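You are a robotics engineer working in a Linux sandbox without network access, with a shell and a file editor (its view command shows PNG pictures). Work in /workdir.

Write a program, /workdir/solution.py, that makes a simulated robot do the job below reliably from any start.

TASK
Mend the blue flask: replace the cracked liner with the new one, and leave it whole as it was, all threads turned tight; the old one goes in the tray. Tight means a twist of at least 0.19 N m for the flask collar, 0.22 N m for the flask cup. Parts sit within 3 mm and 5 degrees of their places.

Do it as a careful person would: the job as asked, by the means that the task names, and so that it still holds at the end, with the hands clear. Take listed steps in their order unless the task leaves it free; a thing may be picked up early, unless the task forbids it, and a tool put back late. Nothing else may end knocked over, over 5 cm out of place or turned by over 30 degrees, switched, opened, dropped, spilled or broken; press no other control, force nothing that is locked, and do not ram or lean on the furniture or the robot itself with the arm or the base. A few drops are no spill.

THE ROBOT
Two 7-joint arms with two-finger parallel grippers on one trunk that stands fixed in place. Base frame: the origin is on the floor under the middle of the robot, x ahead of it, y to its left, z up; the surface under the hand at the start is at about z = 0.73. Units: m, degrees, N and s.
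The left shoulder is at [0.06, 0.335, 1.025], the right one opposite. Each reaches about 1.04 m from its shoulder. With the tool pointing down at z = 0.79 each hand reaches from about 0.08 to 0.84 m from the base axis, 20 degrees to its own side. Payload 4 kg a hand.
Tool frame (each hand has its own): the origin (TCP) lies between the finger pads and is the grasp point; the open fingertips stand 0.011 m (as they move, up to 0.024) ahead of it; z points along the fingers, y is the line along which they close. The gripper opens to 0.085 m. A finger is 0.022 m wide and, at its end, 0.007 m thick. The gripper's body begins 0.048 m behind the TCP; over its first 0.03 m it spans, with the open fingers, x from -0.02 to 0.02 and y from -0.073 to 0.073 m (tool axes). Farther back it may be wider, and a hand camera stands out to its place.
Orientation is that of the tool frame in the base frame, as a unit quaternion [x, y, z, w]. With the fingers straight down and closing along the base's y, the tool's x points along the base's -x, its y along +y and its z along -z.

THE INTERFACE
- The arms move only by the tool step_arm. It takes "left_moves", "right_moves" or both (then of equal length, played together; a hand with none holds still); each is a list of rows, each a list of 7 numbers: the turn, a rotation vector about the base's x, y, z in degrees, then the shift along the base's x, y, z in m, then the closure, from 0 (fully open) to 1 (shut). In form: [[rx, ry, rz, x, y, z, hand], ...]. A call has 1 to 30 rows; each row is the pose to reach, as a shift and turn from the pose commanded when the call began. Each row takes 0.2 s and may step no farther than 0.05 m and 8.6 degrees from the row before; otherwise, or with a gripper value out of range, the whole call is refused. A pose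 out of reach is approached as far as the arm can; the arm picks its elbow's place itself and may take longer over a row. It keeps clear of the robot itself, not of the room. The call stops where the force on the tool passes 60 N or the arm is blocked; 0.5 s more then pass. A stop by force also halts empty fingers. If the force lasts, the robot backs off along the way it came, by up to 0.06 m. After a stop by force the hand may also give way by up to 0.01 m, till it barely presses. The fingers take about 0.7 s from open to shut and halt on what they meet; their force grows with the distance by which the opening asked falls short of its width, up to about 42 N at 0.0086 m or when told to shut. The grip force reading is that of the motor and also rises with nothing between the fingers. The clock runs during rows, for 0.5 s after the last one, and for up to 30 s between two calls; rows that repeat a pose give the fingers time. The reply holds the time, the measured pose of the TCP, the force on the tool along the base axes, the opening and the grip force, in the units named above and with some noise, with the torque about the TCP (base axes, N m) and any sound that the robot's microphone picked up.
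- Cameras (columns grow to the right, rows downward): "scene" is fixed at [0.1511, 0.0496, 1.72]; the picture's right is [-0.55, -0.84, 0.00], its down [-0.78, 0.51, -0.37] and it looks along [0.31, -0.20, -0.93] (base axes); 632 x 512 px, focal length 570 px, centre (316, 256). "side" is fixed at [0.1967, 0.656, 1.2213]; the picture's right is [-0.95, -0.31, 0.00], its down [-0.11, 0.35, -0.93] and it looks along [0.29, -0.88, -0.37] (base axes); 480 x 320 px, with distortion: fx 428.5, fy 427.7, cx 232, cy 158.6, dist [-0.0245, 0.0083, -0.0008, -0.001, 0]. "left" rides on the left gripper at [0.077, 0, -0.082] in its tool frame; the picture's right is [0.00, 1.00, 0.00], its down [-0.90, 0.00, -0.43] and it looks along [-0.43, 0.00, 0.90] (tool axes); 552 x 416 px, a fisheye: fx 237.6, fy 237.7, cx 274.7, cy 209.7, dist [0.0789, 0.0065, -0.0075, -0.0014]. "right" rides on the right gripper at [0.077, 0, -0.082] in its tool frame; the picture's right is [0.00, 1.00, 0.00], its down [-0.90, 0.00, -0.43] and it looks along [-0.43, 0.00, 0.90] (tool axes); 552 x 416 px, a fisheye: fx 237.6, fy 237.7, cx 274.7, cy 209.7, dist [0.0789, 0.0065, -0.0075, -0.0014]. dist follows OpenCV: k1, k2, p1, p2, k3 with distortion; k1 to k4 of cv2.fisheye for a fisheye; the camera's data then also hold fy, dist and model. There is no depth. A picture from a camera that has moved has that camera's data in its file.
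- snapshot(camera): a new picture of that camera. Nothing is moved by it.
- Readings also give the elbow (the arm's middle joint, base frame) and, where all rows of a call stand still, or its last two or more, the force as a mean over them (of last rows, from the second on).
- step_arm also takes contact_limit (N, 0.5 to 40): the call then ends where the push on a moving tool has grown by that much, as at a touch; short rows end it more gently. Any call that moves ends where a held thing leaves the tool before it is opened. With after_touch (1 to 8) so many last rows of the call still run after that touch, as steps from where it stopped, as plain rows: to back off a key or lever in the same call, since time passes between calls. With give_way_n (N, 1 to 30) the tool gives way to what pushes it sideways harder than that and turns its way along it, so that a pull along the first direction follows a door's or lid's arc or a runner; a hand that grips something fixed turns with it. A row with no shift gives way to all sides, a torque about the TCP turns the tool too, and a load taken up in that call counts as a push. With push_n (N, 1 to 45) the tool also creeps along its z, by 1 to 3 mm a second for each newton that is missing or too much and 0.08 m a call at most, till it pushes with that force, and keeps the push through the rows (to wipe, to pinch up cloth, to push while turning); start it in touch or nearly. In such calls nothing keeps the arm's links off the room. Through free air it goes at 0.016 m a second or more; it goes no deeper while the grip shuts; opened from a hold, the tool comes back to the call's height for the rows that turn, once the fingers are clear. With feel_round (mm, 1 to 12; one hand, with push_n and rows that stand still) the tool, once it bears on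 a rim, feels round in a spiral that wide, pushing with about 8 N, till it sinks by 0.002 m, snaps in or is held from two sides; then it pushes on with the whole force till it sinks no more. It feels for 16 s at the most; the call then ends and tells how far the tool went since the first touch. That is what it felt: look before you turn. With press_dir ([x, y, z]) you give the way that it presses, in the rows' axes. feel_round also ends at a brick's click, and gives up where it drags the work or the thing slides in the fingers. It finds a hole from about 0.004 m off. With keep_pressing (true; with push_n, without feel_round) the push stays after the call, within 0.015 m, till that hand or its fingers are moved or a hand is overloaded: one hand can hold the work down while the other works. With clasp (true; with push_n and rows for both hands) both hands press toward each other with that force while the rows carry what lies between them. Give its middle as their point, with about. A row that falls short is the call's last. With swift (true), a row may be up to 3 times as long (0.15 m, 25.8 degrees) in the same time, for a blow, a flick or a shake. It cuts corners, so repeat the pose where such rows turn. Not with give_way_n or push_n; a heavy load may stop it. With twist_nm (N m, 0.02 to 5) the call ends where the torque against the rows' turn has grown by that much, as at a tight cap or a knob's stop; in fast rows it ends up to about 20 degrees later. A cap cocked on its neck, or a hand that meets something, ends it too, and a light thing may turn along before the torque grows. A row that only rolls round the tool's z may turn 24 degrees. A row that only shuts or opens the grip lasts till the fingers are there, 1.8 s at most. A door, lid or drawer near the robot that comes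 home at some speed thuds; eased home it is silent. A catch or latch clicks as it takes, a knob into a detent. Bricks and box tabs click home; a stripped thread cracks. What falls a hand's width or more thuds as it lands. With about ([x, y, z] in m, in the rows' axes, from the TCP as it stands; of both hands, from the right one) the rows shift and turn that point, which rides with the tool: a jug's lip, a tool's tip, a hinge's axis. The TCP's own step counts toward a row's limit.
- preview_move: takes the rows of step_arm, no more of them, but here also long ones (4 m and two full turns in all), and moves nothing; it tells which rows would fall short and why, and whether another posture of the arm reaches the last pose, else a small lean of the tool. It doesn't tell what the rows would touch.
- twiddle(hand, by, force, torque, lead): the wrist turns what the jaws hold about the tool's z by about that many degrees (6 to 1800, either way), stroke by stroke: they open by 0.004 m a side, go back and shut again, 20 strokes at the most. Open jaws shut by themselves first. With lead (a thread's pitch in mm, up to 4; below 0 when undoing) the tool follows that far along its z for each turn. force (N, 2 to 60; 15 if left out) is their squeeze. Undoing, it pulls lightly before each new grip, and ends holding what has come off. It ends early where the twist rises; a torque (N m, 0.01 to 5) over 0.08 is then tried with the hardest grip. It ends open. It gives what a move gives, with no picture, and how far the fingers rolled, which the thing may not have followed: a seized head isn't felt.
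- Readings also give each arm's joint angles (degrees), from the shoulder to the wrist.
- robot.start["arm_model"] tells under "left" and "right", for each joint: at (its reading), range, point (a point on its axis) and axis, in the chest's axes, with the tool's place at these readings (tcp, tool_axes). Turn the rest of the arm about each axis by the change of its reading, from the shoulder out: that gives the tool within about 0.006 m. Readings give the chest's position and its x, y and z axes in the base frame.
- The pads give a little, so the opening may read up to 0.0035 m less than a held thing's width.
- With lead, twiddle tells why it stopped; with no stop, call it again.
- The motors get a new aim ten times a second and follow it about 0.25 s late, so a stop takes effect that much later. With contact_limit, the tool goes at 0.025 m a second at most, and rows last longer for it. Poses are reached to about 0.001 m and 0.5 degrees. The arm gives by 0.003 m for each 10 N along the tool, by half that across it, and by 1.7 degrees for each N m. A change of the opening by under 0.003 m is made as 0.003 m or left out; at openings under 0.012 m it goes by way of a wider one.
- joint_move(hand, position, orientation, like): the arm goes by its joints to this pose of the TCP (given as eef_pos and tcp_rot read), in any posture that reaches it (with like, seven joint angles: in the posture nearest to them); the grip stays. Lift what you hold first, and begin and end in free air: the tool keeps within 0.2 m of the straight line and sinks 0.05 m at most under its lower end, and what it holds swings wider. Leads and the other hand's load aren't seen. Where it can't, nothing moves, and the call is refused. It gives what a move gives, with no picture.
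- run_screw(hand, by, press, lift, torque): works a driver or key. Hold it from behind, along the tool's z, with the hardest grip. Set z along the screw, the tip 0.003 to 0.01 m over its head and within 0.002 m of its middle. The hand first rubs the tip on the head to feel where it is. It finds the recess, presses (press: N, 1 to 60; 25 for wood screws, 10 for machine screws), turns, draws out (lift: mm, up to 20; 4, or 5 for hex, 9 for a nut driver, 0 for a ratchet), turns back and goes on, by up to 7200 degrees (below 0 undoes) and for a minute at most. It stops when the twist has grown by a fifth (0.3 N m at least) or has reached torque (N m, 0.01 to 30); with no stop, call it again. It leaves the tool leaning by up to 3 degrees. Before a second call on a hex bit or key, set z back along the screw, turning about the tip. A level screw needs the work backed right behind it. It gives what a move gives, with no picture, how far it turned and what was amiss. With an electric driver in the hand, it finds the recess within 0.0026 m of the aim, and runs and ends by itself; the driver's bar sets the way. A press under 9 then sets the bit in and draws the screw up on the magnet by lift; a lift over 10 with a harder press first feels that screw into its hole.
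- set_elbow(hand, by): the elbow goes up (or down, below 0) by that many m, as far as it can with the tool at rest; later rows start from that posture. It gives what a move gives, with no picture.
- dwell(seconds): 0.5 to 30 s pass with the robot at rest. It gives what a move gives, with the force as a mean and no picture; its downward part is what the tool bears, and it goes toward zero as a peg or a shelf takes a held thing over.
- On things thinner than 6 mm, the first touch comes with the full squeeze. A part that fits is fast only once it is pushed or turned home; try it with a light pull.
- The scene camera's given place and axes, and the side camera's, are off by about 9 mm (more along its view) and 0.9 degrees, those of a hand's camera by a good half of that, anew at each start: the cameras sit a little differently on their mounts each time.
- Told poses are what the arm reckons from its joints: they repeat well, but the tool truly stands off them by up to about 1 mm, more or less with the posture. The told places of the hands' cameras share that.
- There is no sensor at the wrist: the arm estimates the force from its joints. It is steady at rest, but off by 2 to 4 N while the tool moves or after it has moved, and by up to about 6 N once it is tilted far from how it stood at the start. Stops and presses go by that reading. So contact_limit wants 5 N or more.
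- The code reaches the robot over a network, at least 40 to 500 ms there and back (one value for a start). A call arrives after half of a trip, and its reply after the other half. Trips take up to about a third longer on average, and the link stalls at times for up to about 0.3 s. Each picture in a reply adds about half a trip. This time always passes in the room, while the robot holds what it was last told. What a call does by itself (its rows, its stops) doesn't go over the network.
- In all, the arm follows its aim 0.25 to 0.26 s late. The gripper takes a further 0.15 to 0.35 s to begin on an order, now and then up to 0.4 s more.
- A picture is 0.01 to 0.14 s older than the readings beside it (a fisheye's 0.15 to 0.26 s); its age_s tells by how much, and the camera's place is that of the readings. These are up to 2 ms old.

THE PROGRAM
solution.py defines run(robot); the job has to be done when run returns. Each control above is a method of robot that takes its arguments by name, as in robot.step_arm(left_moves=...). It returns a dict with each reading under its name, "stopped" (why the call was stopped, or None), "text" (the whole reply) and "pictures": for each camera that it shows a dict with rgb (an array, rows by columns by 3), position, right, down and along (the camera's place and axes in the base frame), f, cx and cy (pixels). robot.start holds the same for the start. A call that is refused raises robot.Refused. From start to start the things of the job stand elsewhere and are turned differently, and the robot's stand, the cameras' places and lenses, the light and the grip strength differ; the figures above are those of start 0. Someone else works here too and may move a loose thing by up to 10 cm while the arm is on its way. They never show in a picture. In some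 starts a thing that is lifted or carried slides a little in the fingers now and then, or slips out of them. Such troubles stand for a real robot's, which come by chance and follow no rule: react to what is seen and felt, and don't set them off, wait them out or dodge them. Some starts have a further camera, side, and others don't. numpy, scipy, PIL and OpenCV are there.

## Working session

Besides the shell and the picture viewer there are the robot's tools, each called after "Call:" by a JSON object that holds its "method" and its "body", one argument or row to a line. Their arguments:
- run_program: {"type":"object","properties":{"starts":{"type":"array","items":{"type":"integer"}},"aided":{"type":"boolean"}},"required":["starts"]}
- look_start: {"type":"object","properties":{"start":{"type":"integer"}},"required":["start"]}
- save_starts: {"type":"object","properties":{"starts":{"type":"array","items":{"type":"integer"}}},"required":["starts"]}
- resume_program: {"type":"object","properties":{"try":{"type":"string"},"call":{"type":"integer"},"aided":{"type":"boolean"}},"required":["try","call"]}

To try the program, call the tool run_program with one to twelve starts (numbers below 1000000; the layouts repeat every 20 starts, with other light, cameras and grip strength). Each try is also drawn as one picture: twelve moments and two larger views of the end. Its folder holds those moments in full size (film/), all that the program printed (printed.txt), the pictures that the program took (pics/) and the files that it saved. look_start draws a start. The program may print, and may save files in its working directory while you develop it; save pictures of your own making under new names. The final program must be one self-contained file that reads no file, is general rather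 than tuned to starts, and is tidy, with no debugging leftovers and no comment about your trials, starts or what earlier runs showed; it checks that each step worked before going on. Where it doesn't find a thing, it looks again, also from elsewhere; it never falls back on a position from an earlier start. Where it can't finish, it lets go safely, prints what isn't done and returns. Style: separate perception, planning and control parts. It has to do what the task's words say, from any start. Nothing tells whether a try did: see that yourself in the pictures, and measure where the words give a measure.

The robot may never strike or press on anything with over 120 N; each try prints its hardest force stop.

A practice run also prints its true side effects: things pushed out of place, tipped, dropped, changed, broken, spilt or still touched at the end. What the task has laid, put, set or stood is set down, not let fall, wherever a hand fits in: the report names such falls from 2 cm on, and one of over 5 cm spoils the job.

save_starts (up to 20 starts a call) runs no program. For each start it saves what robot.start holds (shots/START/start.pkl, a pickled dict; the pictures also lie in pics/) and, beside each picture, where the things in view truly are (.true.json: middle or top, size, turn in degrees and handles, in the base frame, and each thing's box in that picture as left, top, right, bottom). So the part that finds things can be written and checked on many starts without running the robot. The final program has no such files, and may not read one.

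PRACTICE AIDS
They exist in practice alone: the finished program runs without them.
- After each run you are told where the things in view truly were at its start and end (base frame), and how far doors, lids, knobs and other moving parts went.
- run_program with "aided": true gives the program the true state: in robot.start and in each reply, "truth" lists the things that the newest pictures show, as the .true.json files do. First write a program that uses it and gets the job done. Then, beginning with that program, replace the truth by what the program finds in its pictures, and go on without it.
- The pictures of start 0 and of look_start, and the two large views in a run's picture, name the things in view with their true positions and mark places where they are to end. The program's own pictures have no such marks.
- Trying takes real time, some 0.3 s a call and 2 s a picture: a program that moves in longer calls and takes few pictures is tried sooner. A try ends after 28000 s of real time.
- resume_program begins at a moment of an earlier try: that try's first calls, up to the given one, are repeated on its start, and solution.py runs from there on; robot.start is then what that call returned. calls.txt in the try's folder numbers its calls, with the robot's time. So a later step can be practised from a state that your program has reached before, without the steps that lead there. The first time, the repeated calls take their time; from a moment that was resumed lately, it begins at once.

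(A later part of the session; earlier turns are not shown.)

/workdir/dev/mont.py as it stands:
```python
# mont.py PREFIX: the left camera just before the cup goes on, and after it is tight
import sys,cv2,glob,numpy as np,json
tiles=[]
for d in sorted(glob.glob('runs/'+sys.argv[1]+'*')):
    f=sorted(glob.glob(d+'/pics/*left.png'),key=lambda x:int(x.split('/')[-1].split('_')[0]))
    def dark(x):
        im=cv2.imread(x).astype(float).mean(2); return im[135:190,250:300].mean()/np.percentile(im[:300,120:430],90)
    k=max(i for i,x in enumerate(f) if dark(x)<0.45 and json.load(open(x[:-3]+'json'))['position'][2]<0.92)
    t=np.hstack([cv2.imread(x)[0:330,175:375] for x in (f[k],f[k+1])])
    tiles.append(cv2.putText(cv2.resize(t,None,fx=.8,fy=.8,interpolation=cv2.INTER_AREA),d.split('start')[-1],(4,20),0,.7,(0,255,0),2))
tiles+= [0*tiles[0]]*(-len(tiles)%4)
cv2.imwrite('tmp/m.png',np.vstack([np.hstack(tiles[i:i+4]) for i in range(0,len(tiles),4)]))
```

View /workdir/runs/050_start5002/film.png

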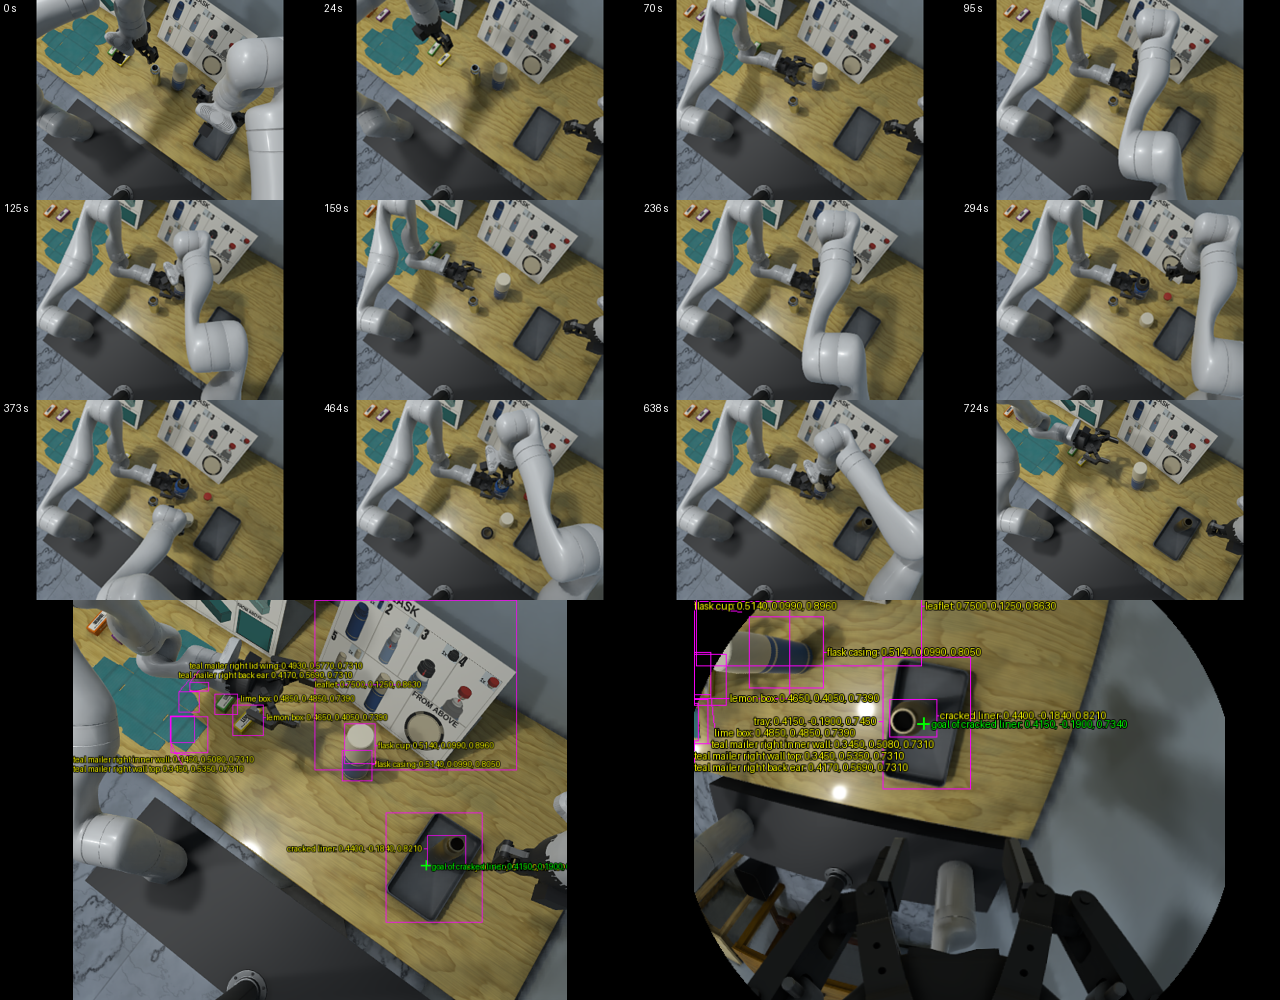

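View /workdir/tmp/m.png

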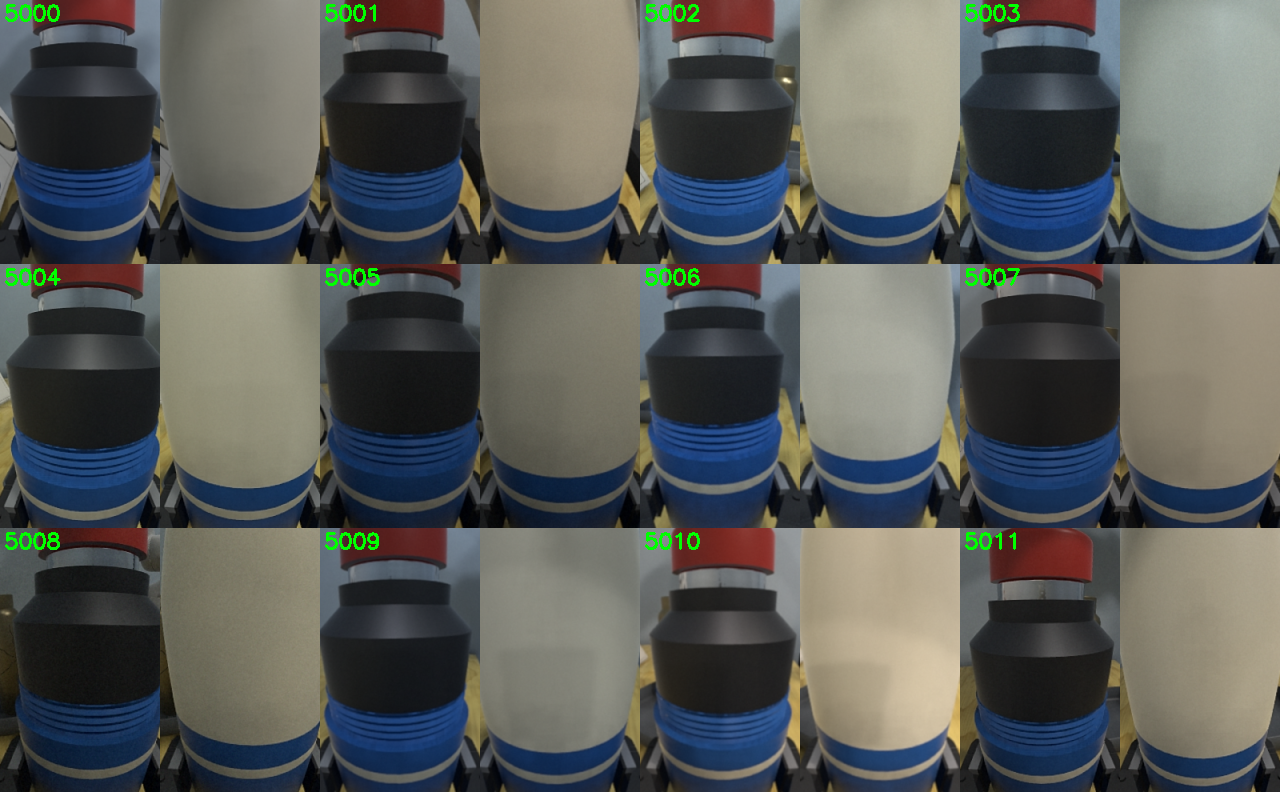

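```bash
cd /workdir && head -c 1500 runs/050_start5003/calls.txt; echo; cat src/b_view.py
```

```text
1 2.9 s joint_move
2 7.7 s joint_move
3 10.3 s step_arm
4 10.4 s snapshot
5 10.5 s snapshot
6 14.2 s step_arm
7 14.2 s snapshot
8 14.4 s snapshot
9 16.0 s step_arm
10 16.1 s snapshot
11 16.2 s snapshot
12 19.9 s step_arm
13 20.0 s snapshot
14 20.1 s snapshot
15 23.4 s step_arm
16 23.5 s snapshot
17 23.6 s snapshot
18 25.7 s step_arm
19 43.6 s joint_move
20 45.8 s step_arm
21 45.9 s snapshot
22 46.0 s snapshot
23 49.1 s step_arm
24 49.2 s snapshot
25 50.7 s step_arm
26 50.8 s snapshot
27 54.7 s step_arm
28 56.4 s step_arm
29 56.5 s snapshot
30 60.2 s step_arm
31 61.2 s step_arm
32 61.3 s snapshot
33 65.9 s step_arm
34 67.3 s step_arm
35 67.4 s snapshot
36 67.5 s snapshot
37 68.3 s snapshot
38 69.8 s step_arm
39 73.6 s step_arm
40 75.5 s step_arm
41 81.7 s step_arm
42 83.9 s step_arm
43 87.6 s step_arm
44 88.6 s step_arm
45 90.5 s step_arm
46 96.7 s step_arm
47 98.1 s step_arm
48 101.9 s step_arm
49 102.9 s step_arm
50 104.8 s step_arm
51 111.0 s step_arm
52 111.1 s snapshot
53 112.6 s step_arm
54 115.4 s step_arm
55 116.6 s step_arm
56 118.5 s set_elbow
57 121.1 s step_arm
58 121.2 s snapshot
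59 124.6 s step_arm
60 127.6 s step_arm
61 128.8 s step_arm
62 131.0 s step_arm
63 132.8 s step_arm
64 133.8 s step_arm
65 133.9 s snapshot
66 138.6 s step_arm
67 140.0 s step_arm
68 140.0 s snapshot
69 140.2 s snapshot
70 142.6 s step_arm
71 143.8 s step_arm
72 145.8 s step_arm
73 147.7 s step_arm
74 147.8 s snapshot
75 149.3 s step_arm
76 150.6 s step_arm
77 152.5 s set_elbow
78 156.9 s


# ======================================================================================
# Perception: pictures and the calibration of the hand cameras
# ======================================================================================

def ramp(value, low, high):
    """0 at low and beyond, 1 at high and beyond."""
    return np.clip((value - low) / (high - low), 0.0, 1.0)


class Camera:
    """What is learnt about a hand camera: how it sits on its mount and how it sees wood."""

    def __init__(self):
        self.mount = np.zeros(6)
        self.wood = np.zeros(2)


class View:
    """One picture of a hand camera, placed in the base frame."""

    def __init__(self, picture, camera, gap):
        self.picture, self.camera, self.gap = picture, camera, gap
        self.told_origin = np.array(picture["position"], float)
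        self.told_axes = Rotation.from_matrix([picture[k] for k in ("right", "down", "along")]).as_matrix()
        self.focal = np.array([picture["f"], picture["fy"]])
        self.centre = np.array([picture["cx"], picture["cy"]])
        self.log = cv2.GaussianBlur(np.log(picture["rgb"].astype(np.float32) + 8), (0, 0), 0.7)
        self.place(camera.mount)

    def place(self, mount):
        self.origin = self.told_origin + mount[3:] @ self.told_axes
        self.axes = rotation(mount[:3]).T @ self.told_axes
        self.clear = self.unhidden()

    def trim(self, shift):
        """Corrects the camera's mount so that what this view shows appears moved by a shift."""
        self.camera.mount[3:] += self.told_axes @ shift
        self.place(self.camera.mount)

    def distort(self, angle):
        return angle * np.polyval([*self.picture["dist"][::-1], 1.0], angle * angle)

    def project(self, points):
        local = (points - self.origin) @ self.axes.T
        spread = np.hypot(local[..., 0], local[..., 1]) + 1e-9
        angle = np.minimum(np.arctan2(spread, local[..., 2]), 1.45)
        return self.centre + self.focal * local[..., :2] * (self.distort(angle) / spread)[..., None]

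    def bearings(self, pixels):
        """Unit rays through pixels, in the camera's own axes."""
        flat = (pixels - self.centre) / self.focal
        spread = np.linalg.norm(flat, axis=-1) + 1e-9
        angles = np.linspace(0, 1.4, 600)
        angle = np.interp(spread, self.distort(angles), angles)
        return np.concatenate([flat * (np.sin(angle) / spread)[..., None], np.cos(angle)[..., None]], -1)

    def read(self, image, pixels):
        """Values of an image at pixels of any shape; zero outside it."""
        flat = pixels.reshape(-1, 2).astype(np.float32)
        padded = np.resize(flat, (len(flat) // 1024 + 1, 1024, 2))
        values = cv2.remap(image, padded, None, cv2.INTER_LINEAR)
        return values.reshape(-1, *image.shape[2:])[:len(flat)].reshape(*pixels.shape[:-1], *image.shape[2:])

    def unhidden(self):
        """1 where the picture shows the room, 0 on the hand's own fingers and outside the lens."""
        mask = np.zeros(self.log.shape[:2], np.uint8)
        cv2.circle(mask, tuple(self.centre.round().astype(int)), 268, 1, -1)
        for box in hand_boxes(self.gap):
            points = (box_points(box, 0.01) - CAMERA_IN_TOOL) @ CAMERA_AXES_IN_TOOL.T
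            pixels = self.project(self.told_origin + points @ self.told_axes)
            cv2.fillConvexPoly(mask, cv2.convexHull(pixels.round().astype(np.int32)), 0)
        return cv2.erode(mask, np.ones((5, 5)), borderValue=0).astype(np.float32)

    def past(self, shape, pose):
        """This view less the pixels that a held part covers."""
        circle = pose.circle()
        points = np.vstack([pose.foot + height * pose.axis + (radius + 0.002) * circle
                            for radius, height in shape.outline])
        view, outline = copy(self), cv2.convexHull(self.project(points).round().astype(np.int32))
        view.clear = cv2.fillConvexPoly(self.clear.copy(), outline, 0)
        return view

    @cached_property
    def chroma(self):
        """Red against green and green against blue."""
        return -np.diff(cv2.GaussianBlur(self.log, (0, 0), 0.8), axis=2)

    @cached_property
    def tones(self):
        """Brightness and two colour differences, for finding edges."""
        mix = np.array([[0.33, 0.34, 0.33], [1.0, -1.0, 0.0], [0.0, 1.0, -1.0]], np.float32)
        tones = cv2.GaussianBlur(self.picture["rgb"].astype(np.float32) @ mix.T, (0, 0), 0.8)
        return tones * (130 / max(np.percentile(tones[..., 0][self.clear > 0], 80), 30)).astype(np.float32)

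    @cached_property
    def colours(self):
        """How much each pixel looks like each material, from 0 to 1."""
        red, yellow = np.moveaxis(self.chroma - self.camera.wood.astype(np.float32), 2, 0)
        wood = ramp(yellow, -0.28, -0.16) * ramp(yellow, 0.30, 0.20) * ramp(abs(red), 0.17, 0.10)
        light = self.log[..., 1]
        shade = light - np.percentile(light[self.clear > 0], 80)
        pale = ramp(yellow, -0.14, -0.24) * ramp(yellow, -0.85, -0.75) * ramp(abs(red + 0.12), 0.26, 0.18)
        return {"wood": wood,
                "blue": ramp(yellow, -0.62, -0.78) * ramp(red, -0.18, -0.30),
                "red": ramp(red, 0.25, 0.45),
                "cream": pale * ramp(yellow + red, -0.72, -0.58) * ramp(shade, -0.9, -0.5),
                "pale": pale,
                "silver": pale * ramp(yellow, -0.3, -0.42) * ramp(shade, -0.6, -0.2),
                "bronze": ramp(yellow, -0.42, -0.32) * ramp(yellow, -0.04, -0.14) * ramp(red, 0.25, 0.15),
                "dull": pale * ramp(shade, 0.25, -0.1),
                "black": ramp(yellow, -0.15, -0.3) * ramp(shade, -0.4, -0.8),
                "dark": ramp(yellow, -0.1, -0.25) * (0.4 + 0.6 * ramp(shade, -0.4, -1.2))}


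class Grid:
    """Square cells over the part of the table that the hands can work on."""

    def __init__(self, step, low=(0.12, -0.66), high=(0.92, 0.66)):
        self.step, self.low = step, np.array(low)
        self.xy = np.stack(np.meshgrid(*[np.arange(a, b, step) for a, b in zip(low, high)], indexing="ij"), -1)

    def points(self, z):
        return np.dstack([self.xy, np.full(self.xy.shape[:2], z)])

    def read(self, image, xy):
        cells = np.moveaxis((np.asarray(xy) - self.low) / self.step, -1, 0)
        values = ndimage.map_coordinates(image, cells.reshape(2, -1), order=1, mode="nearest")
        return values.reshape(cells.shape[1:])


def learn_wood(views):
    """The commonest colour of the table top in the pictures of one camera."""
    points = Grid(0.01, (0.36, -0.3), (0.56, 0.3)).points(TABLE_GUESS)
    samples = []
    for view in views:
        pixels = view.project(points)
        samples.append(view.read(view.chroma, pixels)[view.read(view.clear, pixels) > 0.99])
    samples = np.concatenate(samples)
    return np.median(samples[samples[:, 1] > np.percentile(samples[:, 1], 45)], axis=0)


def grain_map(view, grid, table):
    """The wood grain as seen from straight above, and where it is seen well."""
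    points = grid.points(table)
    pixels = view.project(points)
    light = view.read(view.log.mean(2), pixels)
    near = np.linalg.norm(points - view.origin, axis=2) < 1.55 * (view.origin[2] - table)
    good = ((view.read(view.colours["wood"] * view.clear, pixels) > 0.5) & near).astype(np.float32)
    good = cv2.erode(cv2.medianBlur(good, 5), np.ones((5, 5)))
    mean = cv2.GaussianBlur(light * good, (0, 0), 3.5) / (cv2.GaussianBlur(good, (0, 0), 3.5) + 1e-6)
    return cv2.GaussianBlur(np.clip(light - mean, -0.08, 0.08) * good, (0, 0), 0.7), good


def match_grain(first, second, reach, half=20):
    """Cells of the first grain map, where they lie in the second, and the 2x2 weight of each match."""
    (grain_a, good_a), (grain_b, good_b) = first, second
    shared = cv2.blur(good_a * good_b, (2 * half + 1,) * 2)
    edge, matches = half + reach, []
    for row in range(edge, shared.shape[0] - edge - 1, 3 * half // 2):
        for col in range(edge, shared.shape[1] - edge - 1, 3 * half // 2):
            if shared[row, col] < 0.75:
                continue
            score = cv2.matchTemplate(grain_b[row - edge:row + edge + 1, col - edge:col + edge + 1],
                                      grain_a[row - half:row + half + 1, col - half:col + half + 1],
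                                      cv2.TM_CCORR_NORMED)
            i, j = np.unravel_index(score.argmax(), score.shape)
            if score[i, j] < 0.45 or min(i, j) == 0 or max(i, j) == 2 * reach:
                continue
            s = score[i - 1:i + 2, j - 1:j + 2].astype(float)
            cross = (s[0, 2] + s[2, 0] - s[0, 0] - s[2, 2]) / 4
            curve = np.array([[2 * s[1, 1] - s[0, 1] - s[2, 1], cross], [cross, 2 * s[1, 1] - s[1, 0] - s[1, 2]]])
            if np.linalg.eigvalsh(curve)[0] < 0.01:
                continue
            peak = np.linalg.solve(curve, [(s[2, 1] - s[0, 1]) / 2, (s[1, 2] - s[1, 0]) / 2])
            if abs(peak).max() < 1.5:
                cell = np.array([row, col])
                matches.append((cell, cell + peak + (i - reach, j - reach),
                                np.linalg.cholesky(curve / np.trace(curve) * 2).T))
    return matches


def calibrate(views):
    """Fits the cameras' mounts and the table's height so that the grain agrees between the views.

    Returns the table's height and the number of grain patches that agree within a millimetre.
    """
    cameras = list({id(view.camera): view.camera for view in views}.values())
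    owner = np.array([cameras.index(view.camera) for view in views])
    told_origin = np.array([view.told_origin for view in views])
    told_axes = np.array([view.told_axes for view in views])
    mount_spread = np.array([0.6, 0.6, 0.6, 0.004, 0.004, 0.004])
    pose_spread = np.array([0.04, 0.04, 0.04, 0.0003, 0.0003, 0.0003])
    grid, unknowns = Grid(0.0016), np.zeros(1 + 6 * len(cameras) + 6 * len(views))

    def unpack(x):
        mounts = x[1:1 + 6 * len(cameras)].reshape(-1, 6) * mount_spread
        return TABLE_GUESS + 0.001 * x[0], mounts, mounts[owner] + x[-6 * len(views):].reshape(-1, 6) * pose_spread

    def misfit(x):
        table, _, poses = unpack(x)
        origins = told_origin + np.einsum("ni,nij->nj", poses[:, 3:], told_axes)
        axes = np.einsum("nji,njk->nik", rotation(poses[:, :3]), told_axes)
        rays = np.einsum("mpi,mpij->mpj", bearings, axes[pairs])
        hits = origins[pairs] + rays * ((table - origins[pairs][..., 2]) / rays[..., 2])[..., None]
        return np.einsum("mij,mj->mi", weights, hits[:, 0, :2] - hits[:, 1, :2])

    for reach in (14, 4):
        table = unpack(unknowns)[0]
        maps = [grain_map(view, grid, table) for view in views]
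        pairs, bearings, weights = [], [], []
        for pair in combinations(range(len(views)), 2):
            for *cells, weight in match_grain(maps[pair[0]], maps[pair[1]], reach):
                pairs.append(pair)
                weights.append(weight)
                bearings.append([views[k].bearings(views[k].project(at(grid.low + grid.step * cell, table)))
                                 for k, cell in zip(pair, cells)])
        if len(pairs) < 30:
            return table, 0
        pairs, bearings, weights = np.array(pairs), np.array(bearings), np.array(weights)
        for tolerance in (0.006, 0.002, 0.0008, 0.0005):
            errors = misfit(unknowns)
            trust = 1 / np.sqrt(1 + (errors ** 2).sum(1, keepdims=True) / tolerance ** 2) / (1.5 * tolerance)
            slopes = np.array([((misfit(unknowns + 1e-3 * step) - errors) * trust).ravel() / 1e-3
                               for step in np.eye(len(unknowns))])
            unknowns = unknowns - np.linalg.solve(slopes @ slopes.T + np.eye(len(unknowns)),
                                                  slopes @ (errors * trust).ravel() + unknowns)
        table, mounts, _ = unpack(unknowns)
        for camera, mount in zip(cameras, mounts):
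            camera.mount = mount
        for view in views:
            view.place(view.camera.mount)
    say('calib', len(pairs), np.median(np.linalg.norm(misfit(unknowns), axis=1)) * 1000, unknowns[-6 * len(views):].reshape(-1, 6).std(0))
    return table, int((np.linalg.norm(misfit(unknowns), axis=1) < 0.001).sum())
```

View /workdir/runs/050_start5003/film.png

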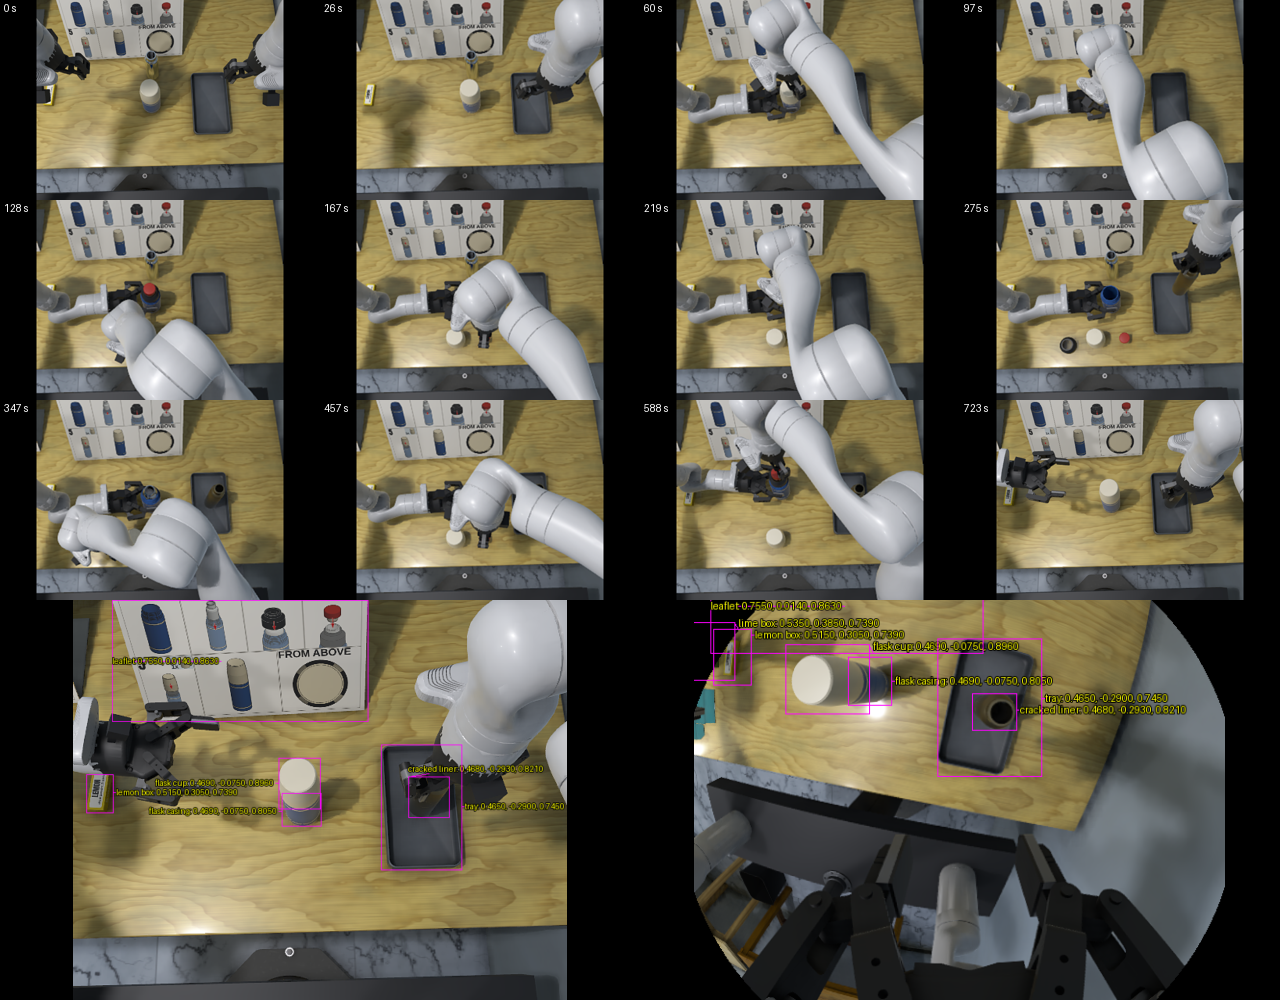

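Call:
{"method": "run_program", "body": {
  "starts": [5012,5013,5014,5015,5016,5017,5018,5019]
}}

```text
start 5012: the program ran to its end; ended at 965 s after 541 calls; force stops 0; side effects: none; picture: runs/051_start5012/film.png
truly, at the start (base frame, m): flask casing middle [0.381, 0.167, 0.805], turned -21.0 degrees; new liner middle [0.357, -0.024, 0.817], turned -121.0 degrees; flask cup middle [0.381, 0.166, 0.896], turned -21.0 degrees; tray top [0.415, -0.19, 0.734], turned -90.0 degrees; leaflet middle [0.698, -0.044, 0.863], turned -93.0 degrees; tray middle [0.415, -0.19, 0.745], turned -90.0 degrees; lemon box middle [0.465, 0.405, 0.739], turned -4.0 degrees; lime box middle [0.485, 0.485, 0.739], turned 3.0 degrees
truly, at the end (base frame, m): flask casing middle [0.381, 0.166, 0.805], turned -22.0 degrees; new liner middle [0.381, 0.166, 0.825], turned 126.0 degrees; flask cup middle [0.381, 0.166, 0.896], turned 66.0 degrees; cracked liner middle [0.417, -0.192, 0.821], turned 38.0 degrees; lemon box middle [0.465, 0.405, 0.739], turned -4.0 degrees; teal mailer right inner wall middle [0.345, 0.508, 0.731], turned to -0.0 degrees (shut 90.0, open 0.0); lime box middle [0.485, 0.485, 0.739], turned 3.0 degrees; teal mailer right wall top middle [0.345, 0.535, 0.731], turned to -0.0 degrees (shut 90.0, open 0.0); tray middle [0.415, -0.19, 0.745], turned -90.0 degrees; teal mailer right outer wall middle [0.345, 0.562, 0.731], turned to -0.0 degrees (shut 90.0, open 0.0); teal mailer right back ear middle [0.417, 0.569, 0.731], turned to 0.0 degrees (shut 90.0, open 0.0); teal mailer right front ear middle [0.273, 0.569, 0.731], turned to -0.0 degrees (shut 90.0, open 0.0); teal mailer right lid wing middle [0.493, 0.577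, 0.731], turned to 0.0 degrees (shut 90.0, open 0.0)
truly, parts that move: teal mailer right inner wall turns from 90 (shut) to 0 (open) degrees: -0 at the start, -0 to -0 on the way, -0 at the end; teal mailer right wall top turns from 90 (shut) to 0 (open) degrees: -0 at the start, -0 to -0 on the way, -0 at the end; teal mailer right outer wall turns from 90 (shut) to 0 (open) degrees: -0 at the start, -0 to -0 on the way, -0 at the end; teal mailer right back ear turns from 90 (shut) to 0 (open) degrees: 0 at the start, 0 to 0 on the way, 0 at the end; teal mailer right front ear turns from 90 (shut) to 0 (open) degrees: -0 at the start, -0 to -0 on the way, -0 at the end; teal mailer right lid wing turns from 90 (shut) to 0 (open) degrees: 0 at the start, 0 to 0 on the way, 0 at the end; teal mailer back wall turns from 90 (shut) to 0 (open) degrees: -0 at the start, -0 to -0 on the way, -0 at the end; teal mailer front wall turns from 90 (shut) to 0 (open) degrees: 0 at the start, 0 to 0 on the way, 0 at the end
Trouble: the new liner has slipped out of the right hand.
Trouble: the new liner does not keep its place.
Done: the flask is mended and the cracked liner is in the tray.

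start 5013: the program ran to its end; ended at 662 s after 348 calls; force stops 0; side effects: none; picture: runs/051_start5013/film.png
truly, at the start (base frame, m): flask casing middle [0.536, 0.073, 0.805], turned -88.0 degrees; new liner middle [0.437, 0.057, 0.817], turned 158.0 degrees; flask cup middle [0.536, 0.073, 0.896], turned -88.0 degrees; tray top [0.477, -0.08, 0.734], turned 92.0 degrees; tray middle [0.477, -0.08, 0.745], turned 92.0 degrees
truly, at the end (base frame, m): flask casing middle [0.534, 0.072, 0.805], turned -89.0 degrees; new liner middle [0.534, 0.073, 0.825], turned 24.0 degrees; flask cup middle [0.534, 0.072, 0.896], turned 149.0 degrees; cracked liner middle [0.478, -0.081, 0.821], turned -7.0 degrees; tray top [0.477, -0.08, 0.734], turned 92.0 degrees; lemon box middle [0.515, 0.255, 0.739], turned -4.0 degrees; lime box middle [0.535, 0.335, 0.739], turned 3.0 degrees; teal mailer right inner wall middle [0.395, 0.358, 0.731], turned to -0.0 degrees (shut 90.0, open 0.0); teal mailer right wall top middle [0.395, 0.385, 0.731], turned to -0.0 degrees (shut 90.0, open 0.0); teal mailer right back ear middle [0.467, 0.419, 0.731], turned to 0.0 degrees (shut 90.0, open 0.0); teal mailer right lid wing middle [0.543, 0.427, 0.731], turned to 0.0 degrees (shut 90.0, open 0.0); teal mailer right outer wall middle [0.395, 0.412, 0.731], turned to -0.0 degrees (shut 90.0, open 0.0); tray middle [0.477, -0.08, 0.745], turned 92.0 degrees; teal mailer right front ear middle [0.323, 0.419, 0.731], turned to -0.0 degrees (shut 90.0, open 0.0); teal mailer back wall middle [0.469, 0.52, 0.731], turned to -0.0 degrees (shut 90.0, open 0.0); teal mailer lid middle [0.542, 0.52, 0.731], turned to -0.0 degrees (shut 90.0, open 0.0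)
truly, parts that move: teal mailer right inner wall turns from 90 (shut) to 0 (open) degrees: -0 at the start, -0 to -0 on the way, -0 at the end; teal mailer right wall top turns from 90 (shut) to 0 (open) degrees: -0 at the start, -0 to -0 on the way, -0 at the end; teal mailer right outer wall turns from 90 (shut) to 0 (open) degrees: -0 at the start, -0 to -0 on the way, -0 at the end; teal mailer right back ear turns from 90 (shut) to 0 (open) degrees: 0 at the start, 0 to 0 on the way, 0 at the end; teal mailer right front ear turns from 90 (shut) to 0 (open) degrees: -0 at the start, -0 to -0 on the way, -0 at the end; teal mailer right lid wing turns from 90 (shut) to 0 (open) degrees: 0 at the start, 0 to 0 on the way, 0 at the end; teal mailer lid turns from 90 (shut) to 0 (open) degrees: -0 at the start, -0 to -0 on the way, -0 at the end; teal mailer back wall turns from 90 (shut) to 0 (open) degrees: -0 at the start, -0 to -0 on the way, -0 at the end
Done: the flask is mended and the cracked liner is in the tray.

start 5014: the program ran to its end; ended at 715 s after 365 calls; force stops 0; side effects: none; picture: runs/051_start5014/film.png
truly, at the start (base frame, m): flask casing middle [0.51, 0.164, 0.805], turned -94.0 degrees; new liner middle [0.527, 0.247, 0.817], turned 124.0 degrees; flask cup middle [0.51, 0.164, 0.896], turned -94.0 degrees; tray top [0.328, 0.045, 0.734], turned 18.0 degrees; lemon box middle [0.465, 0.405, 0.739], turned -4.0 degrees; leaflet middle [0.722, -0.097, 0.863], turned -91.0 degrees; tray middle [0.328, 0.045, 0.745], turned 18.0 degrees; lime box middle [0.485, 0.485, 0.739], turned 3.0 degrees; teal mailer right inner wall middle [0.345, 0.508, 0.731], turned to -0.0 degrees (shut 90.0, open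 0.0); teal mailer right lid wing middle [0.493, 0.577, 0.731], turned to 0.0 degrees (shut 90.0, open 0.0); teal mailer right back ear middle [0.417, 0.569, 0.731], turned to 0.0 degrees (shut 90.0, open 0.0); teal mailer right wall top middle [0.345, 0.535, 0.731], turned to -0.0 degrees (shut 90.0, open 0.0); teal mailer right outer wall middle [0.345, 0.562, 0.731], turned to -0.0 degrees (shut 90.0, open 0.0)
truly, at the end (base frame, m): flask casing middle [0.51, 0.163, 0.805], turned -99.0 degrees; new liner middle [0.511, 0.163, 0.825], turned -53.0 degrees; flask cup middle [0.51, 0.163, 0.896], turned -5.0 degrees; cracked liner middle [0.327, 0.042, 0.821], turned 1.0 degrees; tray top [0.328, 0.045, 0.734], turned 18.0 degrees; lemon box middle [0.465, 0.405, 0.739], turned -4.0 degrees; lime box middle [0.485, 0.485, 0.739], turned 3.0 degrees; teal mailer right inner wall middle [0.345, 0.508, 0.731], turned to -0.0 degrees (shut 90.0, open 0.0); tray middle [0.328, 0.045, 0.745], turned 18.0 degrees; teal mailer right wall top middle [0.345, 0.535, 0.731], turned to -0.0 degrees (shut 90.0, open 0.0); teal mailer right back ear middle [0.417, 0.569, 0.731], turned to 0.0 degrees (shut 90.0, open 0.0); teal mailer right outer wall middle [0.345, 0.562, 0.731], turned to -0.0 degrees (shut 90.0, open 0.0)
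truly, parts that move: teal mailer right inner wall turns from 90 (shut) to 0 (open) degrees: -0 at the start, -0 to -0 on the way, -0 at the end; teal mailer right lid wing turns from 90 (shut) to 0 (open) degrees: 0 at the start, 0 to 0 on the way, 0 at the end; teal mailer right back ear turns from 90 (shut) to 0 (open) degrees: 0 at the start, 0 to 0 on the way, 0 at the end; teal mailer right wall top turns from 90 (shut) to 0 (open) degrees: -0 at the start, -0 to -0 on the way, -0 at the end; teal mailer right outer wall turns from 90 (shut) to 0 (open) degrees: -0 at the start, -0 to -0 on the way, -0 at the end; teal mailer right front ear turns from 90 (shut) to 0 (open) degrees: -0 at the start, -0 to -0 on the way, -0 at the end
Done: the flask is mended and the cracked liner is in the tray.

start 5015: the program ran to its end; ended at 730 s after 357 calls; force stops 0; side effects: none; picture: runs/051_start5015/film.png
truly, at the start (base frame, m): flask casing middle [0.373, -0.029, 0.805], turned -73.0 degrees; new liner middle [0.544, 0.205, 0.817], turned -100.0 degrees; flask cup middle [0.373, -0.029, 0.896], turned -73.0 degrees; tray top [0.415, -0.19, 0.734], turned -90.0 degrees; tray middle [0.415, -0.19, 0.745], turned -90.0 degrees; leaflet middle [0.705, -0.101, 0.863], turned -92.0 degrees
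truly, at the end (base frame, m): flask casing middle [0.373, -0.029, 0.805], turned -77.0 degrees; new liner middle [0.373, -0.029, 0.825], turned -122.0 degrees; flask cup middle [0.373, -0.029, 0.896], turned 14.0 degrees; cracked liner middle [0.415, -0.192, 0.821], turned -6.0 degrees; tray middle [0.415, -0.19, 0.745], turned -90.0 degrees; lemon box middle [0.465, 0.405, 0.739], turned -4.0 degrees; leaflet middle [0.705, -0.101, 0.863], turned -92.0 degrees
truly, parts that move: teal mailer right inner wall turns from 90 (shut) to 0 (open) degrees: -0 at the start, -0 to -0 on the way, -0 at the end; teal mailer right wall top turns from 90 (shut) to 0 (open) degrees: -0 at the start, -0 to -0 on the way, -0 at the end; teal mailer right lid wing turns from 90 (shut) to 0 (open) degrees: 0 at the start, 0 to 0 on the way, 0 at the end; teal mailer right back ear turns from 90 (shut) to 0 (open) degrees: 0 at the start, 0 to 0 on the way, 0 at the end; teal mailer right outer wall turns from 90 (shut) to 0 (open) degrees: -0 at the start, -0 to -0 on the way, -0 at the end
Done: the flask is mended and the cracked liner is in the tray.

start 5016: the program ran to its end; ended at 636 s after 359 calls; force stops 0; side effects: none; picture: runs/051_start5016/film.png
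truly, at the start (base frame, m): flask casing middle [0.351, -0.033, 0.805], turned -20.0 degrees; new liner middle [0.466, 0.005, 0.817], turned -112.0 degrees; flask cup middle [0.351, -0.033, 0.896], turned -20.0 degrees; tray top [0.415, -0.24, 0.734], turned -90.0 degrees; leaflet middle [0.711, 0.015, 0.863], turned -107.0 degrees; tray middle [0.415, -0.24, 0.745], turned -90.0 degrees
truly, at the end (base frame, m): flask casing middle [0.351, -0.032, 0.805], turned -18.0 degrees; new liner middle [0.351, -0.032, 0.825], turned -103.0 degrees; flask cup middle [0.351, -0.032, 0.896], turned 99.0 degrees; cracked liner middle [0.414, -0.241, 0.821], turned 39.0 degrees; tray middle [0.415, -0.24, 0.745], turned -90.0 degrees; lemon box middle [0.465, 0.355, 0.739], turned -4.0 degrees; leaflet middle [0.711, 0.015, 0.863], turned -107.0 degrees; lime box middle [0.485, 0.435, 0.739], turned 3.0 degrees
truly, parts that move: teal mailer right inner wall turns from 90 (shut) to 0 (open) degrees: -0 at the start, -0 to -0 on the way, -0 at the end; teal mailer right wall top turns from 90 (shut) to 0 (open) degrees: -0 at the start, -0 to -0 on the way, -0 at the end; teal mailer right lid wing turns from 90 (shut) to 0 (open) degrees: 0 at the start, 0 to 0 on the way, 0 at the end; teal mailer right back ear turns from 90 (shut) to 0 (open) degrees: 0 at the start, 0 to 0 on the way, 0 at the end; teal mailer right outer wall turns from 90 (shut) to 0 (open) degrees: -0 at the start, -0 to -0 on the way, -0 at the end; teal mailer right front ear turns from 90 (shut) to 0 (open) degrees: -0 at the start, -0 to -0 on the way, -0 at the end
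Done: the flask is mended and the cracked liner is in the tray.

start 5017: the program ran to its end; ended at 647 s after 362 calls; force stops 0; side effects: none; picture: runs/051_start5017/film.png
truly, at the start (base frame, m): flask casing middle [0.594, 0.086, 0.805], turned -73.0 degrees; new liner middle [0.478, 0.119, 0.817], turned 102.0 degrees; flask cup middle [0.594, 0.086, 0.896], turned -73.0 degrees; tray top [0.515, -0.19, 0.734], turned -90.0 degrees
truly, at the end (base frame, m): flask casing middle [0.592, 0.085, 0.805], turned -78.0 degrees; new liner middle [0.592, 0.085, 0.825], turned -25.0 degrees; flask cup middle [0.592, 0.085, 0.896], turned 14.0 degrees; cracked liner middle [0.519, -0.19, 0.821], turned 3.0 degrees; tray top [0.515, -0.19, 0.734], turned -90.0 degrees; lemon box middle [0.565, 0.405, 0.739], turned -4.0 degrees; leaflet middle [0.844, -0.02, 0.863], turned -82.0 degrees; lime box middle [0.585, 0.485, 0.739], turned 3.0 degrees; tray middle [0.515, -0.19, 0.745], turned -90.0 degrees; teal mailer right inner wall middle [0.445, 0.508, 0.731], turned to -0.0 degrees (shut 90.0, open 0.0)
truly, parts that move: teal mailer right inner wall turns from 90 (shut) to 0 (open) degrees: -0 at the start, -0 to -0 on the way, -0 at the end; teal mailer right wall top turns from 90 (shut) to 0 (open) degrees: -0 at the start, -0 to -0 on the way, -0 at the end; teal mailer right outer wall turns from 90 (shut) to 0 (open) degrees: -0 at the start, -0 to -0 on the way, -0 at the end; teal mailer right front ear turns from 90 (shut) to 0 (open) degrees: -0 at the start, -0 to -0 on the way, -0 at the end
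Done: the flask is mended and the cracked liner is in the tray.

start 5018: the program ran to its end; ended at 640 s after 358 calls; force stops 0; side effects: none; picture: runs/051_start5018/film.png
truly, at the start (base frame, m): flask casing middle [0.593, 0.078, 0.805], turned -109.0 degrees; new liner middle [0.436, 0.014, 0.817], turned 150.0 degrees; flask cup middle [0.593, 0.078, 0.896], turned -109.0 degrees; tray top [0.515, -0.19, 0.734], turned -90.0 degrees; tray middle [0.515, -0.19, 0.745], turned -90.0 degrees
truly, at the end (base frame, m): flask casing middle [0.594, 0.078, 0.805], turned -121.0 degrees; new liner middle [0.594, 0.078, 0.825], turned 26.0 degrees; flask cup middle [0.594, 0.078, 0.896], turned -25.0 degrees; cracked liner middle [0.517, -0.19, 0.821], turned 68.0 degrees; tray top [0.515, -0.19, 0.734], turned -90.0 degrees; lemon box middle [0.565, 0.405, 0.739], turned -4.0 degrees; lime box middle [0.585, 0.485, 0.739], turned 3.0 degrees; leaflet middle [0.843, -0.025, 0.863], turned -100.0 degrees; tray middle [0.515, -0.19, 0.745], turned -90.0 degrees; teal mailer right inner wall middle [0.445, 0.508, 0.731], turned to -0.0 degrees (shut 90.0, open 0.0)
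truly, parts that move: teal mailer right inner wall turns from 90 (shut) to 0 (open) degrees: -0 at the start, -0 to -0 on the way, -0 at the end; teal mailer right wall top turns from 90 (shut) to 0 (open) degrees: -0 at the start, -0 to -0 on the way, -0 at the end; teal mailer right front ear turns from 90 (shut) to 0 (open) degrees: -0 at the start, -0 to -0 on the way, -0 at the end; teal mailer right outer wall turns from 90 (shut) to 0 (open) degrees: -0 at the start, -0 to -0 on the way, -0 at the end
Done: the flask is mended and the cracked liner is in the tray.

start 5019: the program ran to its end; ended at 623 s after 336 calls; force stops 0; side effects: none; picture: runs/051_start5019/film.png
truly, at the start (base frame, m): flask casing middle [0.485, -0.035, 0.805], turned -116.0 degrees; new liner middle [0.466, 0.122, 0.817], turned 170.0 degrees; flask cup middle [0.485, -0.035, 0.896], turned -116.0 degrees; tray top [0.415, -0.19, 0.734], turned -90.0 degrees; leaflet middle [0.673, -0.087, 0.863], turned -92.0 degrees; tray middle [0.415, -0.19, 0.745], turned -90.0 degrees
truly, at the end (base frame, m): flask casing middle [0.485, -0.035, 0.805], turned -118.0 degrees; new liner middle [0.485, -0.036, 0.825], turned 32.0 degrees; flask cup middle [0.485, -0.035, 0.896], turned -28.0 degrees; cracked liner middle [0.417, -0.189, 0.821], turned -33.0 degrees; tray top [0.415, -0.19, 0.734], turned -90.0 degrees; leaflet middle [0.673, -0.087, 0.863], turned -92.0 degrees; tray middle [0.415, -0.19, 0.745], turned -90.0 degrees; lemon box middle [0.465, 0.405, 0.739], turned -4.0 degrees
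truly, parts that move: teal mailer right inner wall turns from 90 (shut) to 0 (open) degrees: -0 at the start, -0 to -0 on the way, -0 at the end; teal mailer right wall top turns from 90 (shut) to 0 (open) degrees: -0 at the start, -0 to -0 on the way, -0 at the end; teal mailer right outer wall turns from 90 (shut) to 0 (open) degrees: -0 at the start, -0 to -0 on the way, -0 at the end; teal mailer right front ear turns from 90 (shut) to 0 (open) degrees: -0 at the start, -0 to -0 on the way, -0 at the end
Done: the flask is mended and the cracked liner is in the tray.
```

```bash
cd /workdir; cmp solution.py tmp/final_v5.py && cmp solution.py runs/051_start5019/solution.py && echo "final file = tried file"; python dev/mont.py 051; echo "-- leftovers:"; grep -n -i "say(\|open(\|pickle\|truth\|trial run\|start [0-9]\|debug\|TODO\|sleep\|imwrite" solution.py; echo "-- prints:"; grep -n "print(" solution.py | cut -c1-150; echo "-- troubles:"; grep -H "Trouble\|Not done\|stays" runs/05[01]*/printed.txt
```

```text
final file = tried file
-- leftovers:
-- prints:
1904:                print("The flask stays where it was worked on: the way back to its place is not free.")
2105:            print(f"Not done: the {part.name} is not known to be in place on the flask.")
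2107:            print("Not done: the cracked liner is not known to be in the tray.")
2122:                        print("Done: the flask is mended and the cracked liner is in the tray.")
2126:                print(f"Trouble: {trouble}.")
2130:                print(f"Trouble: no sense can be made of what is seen ({error}).")
-- troubles:
runs/050_start5002/printed.txt:Trouble: the cup has slipped out of the right hand.
runs/050_start5003/printed.txt:Trouble: the stopper cannot be gripped where it stands.
runs/051_start5012/printed.txt:Trouble: the new liner has slipped out of the right hand.
runs/051_start5012/printed.txt:Trouble: the new liner does not keep its place.
```

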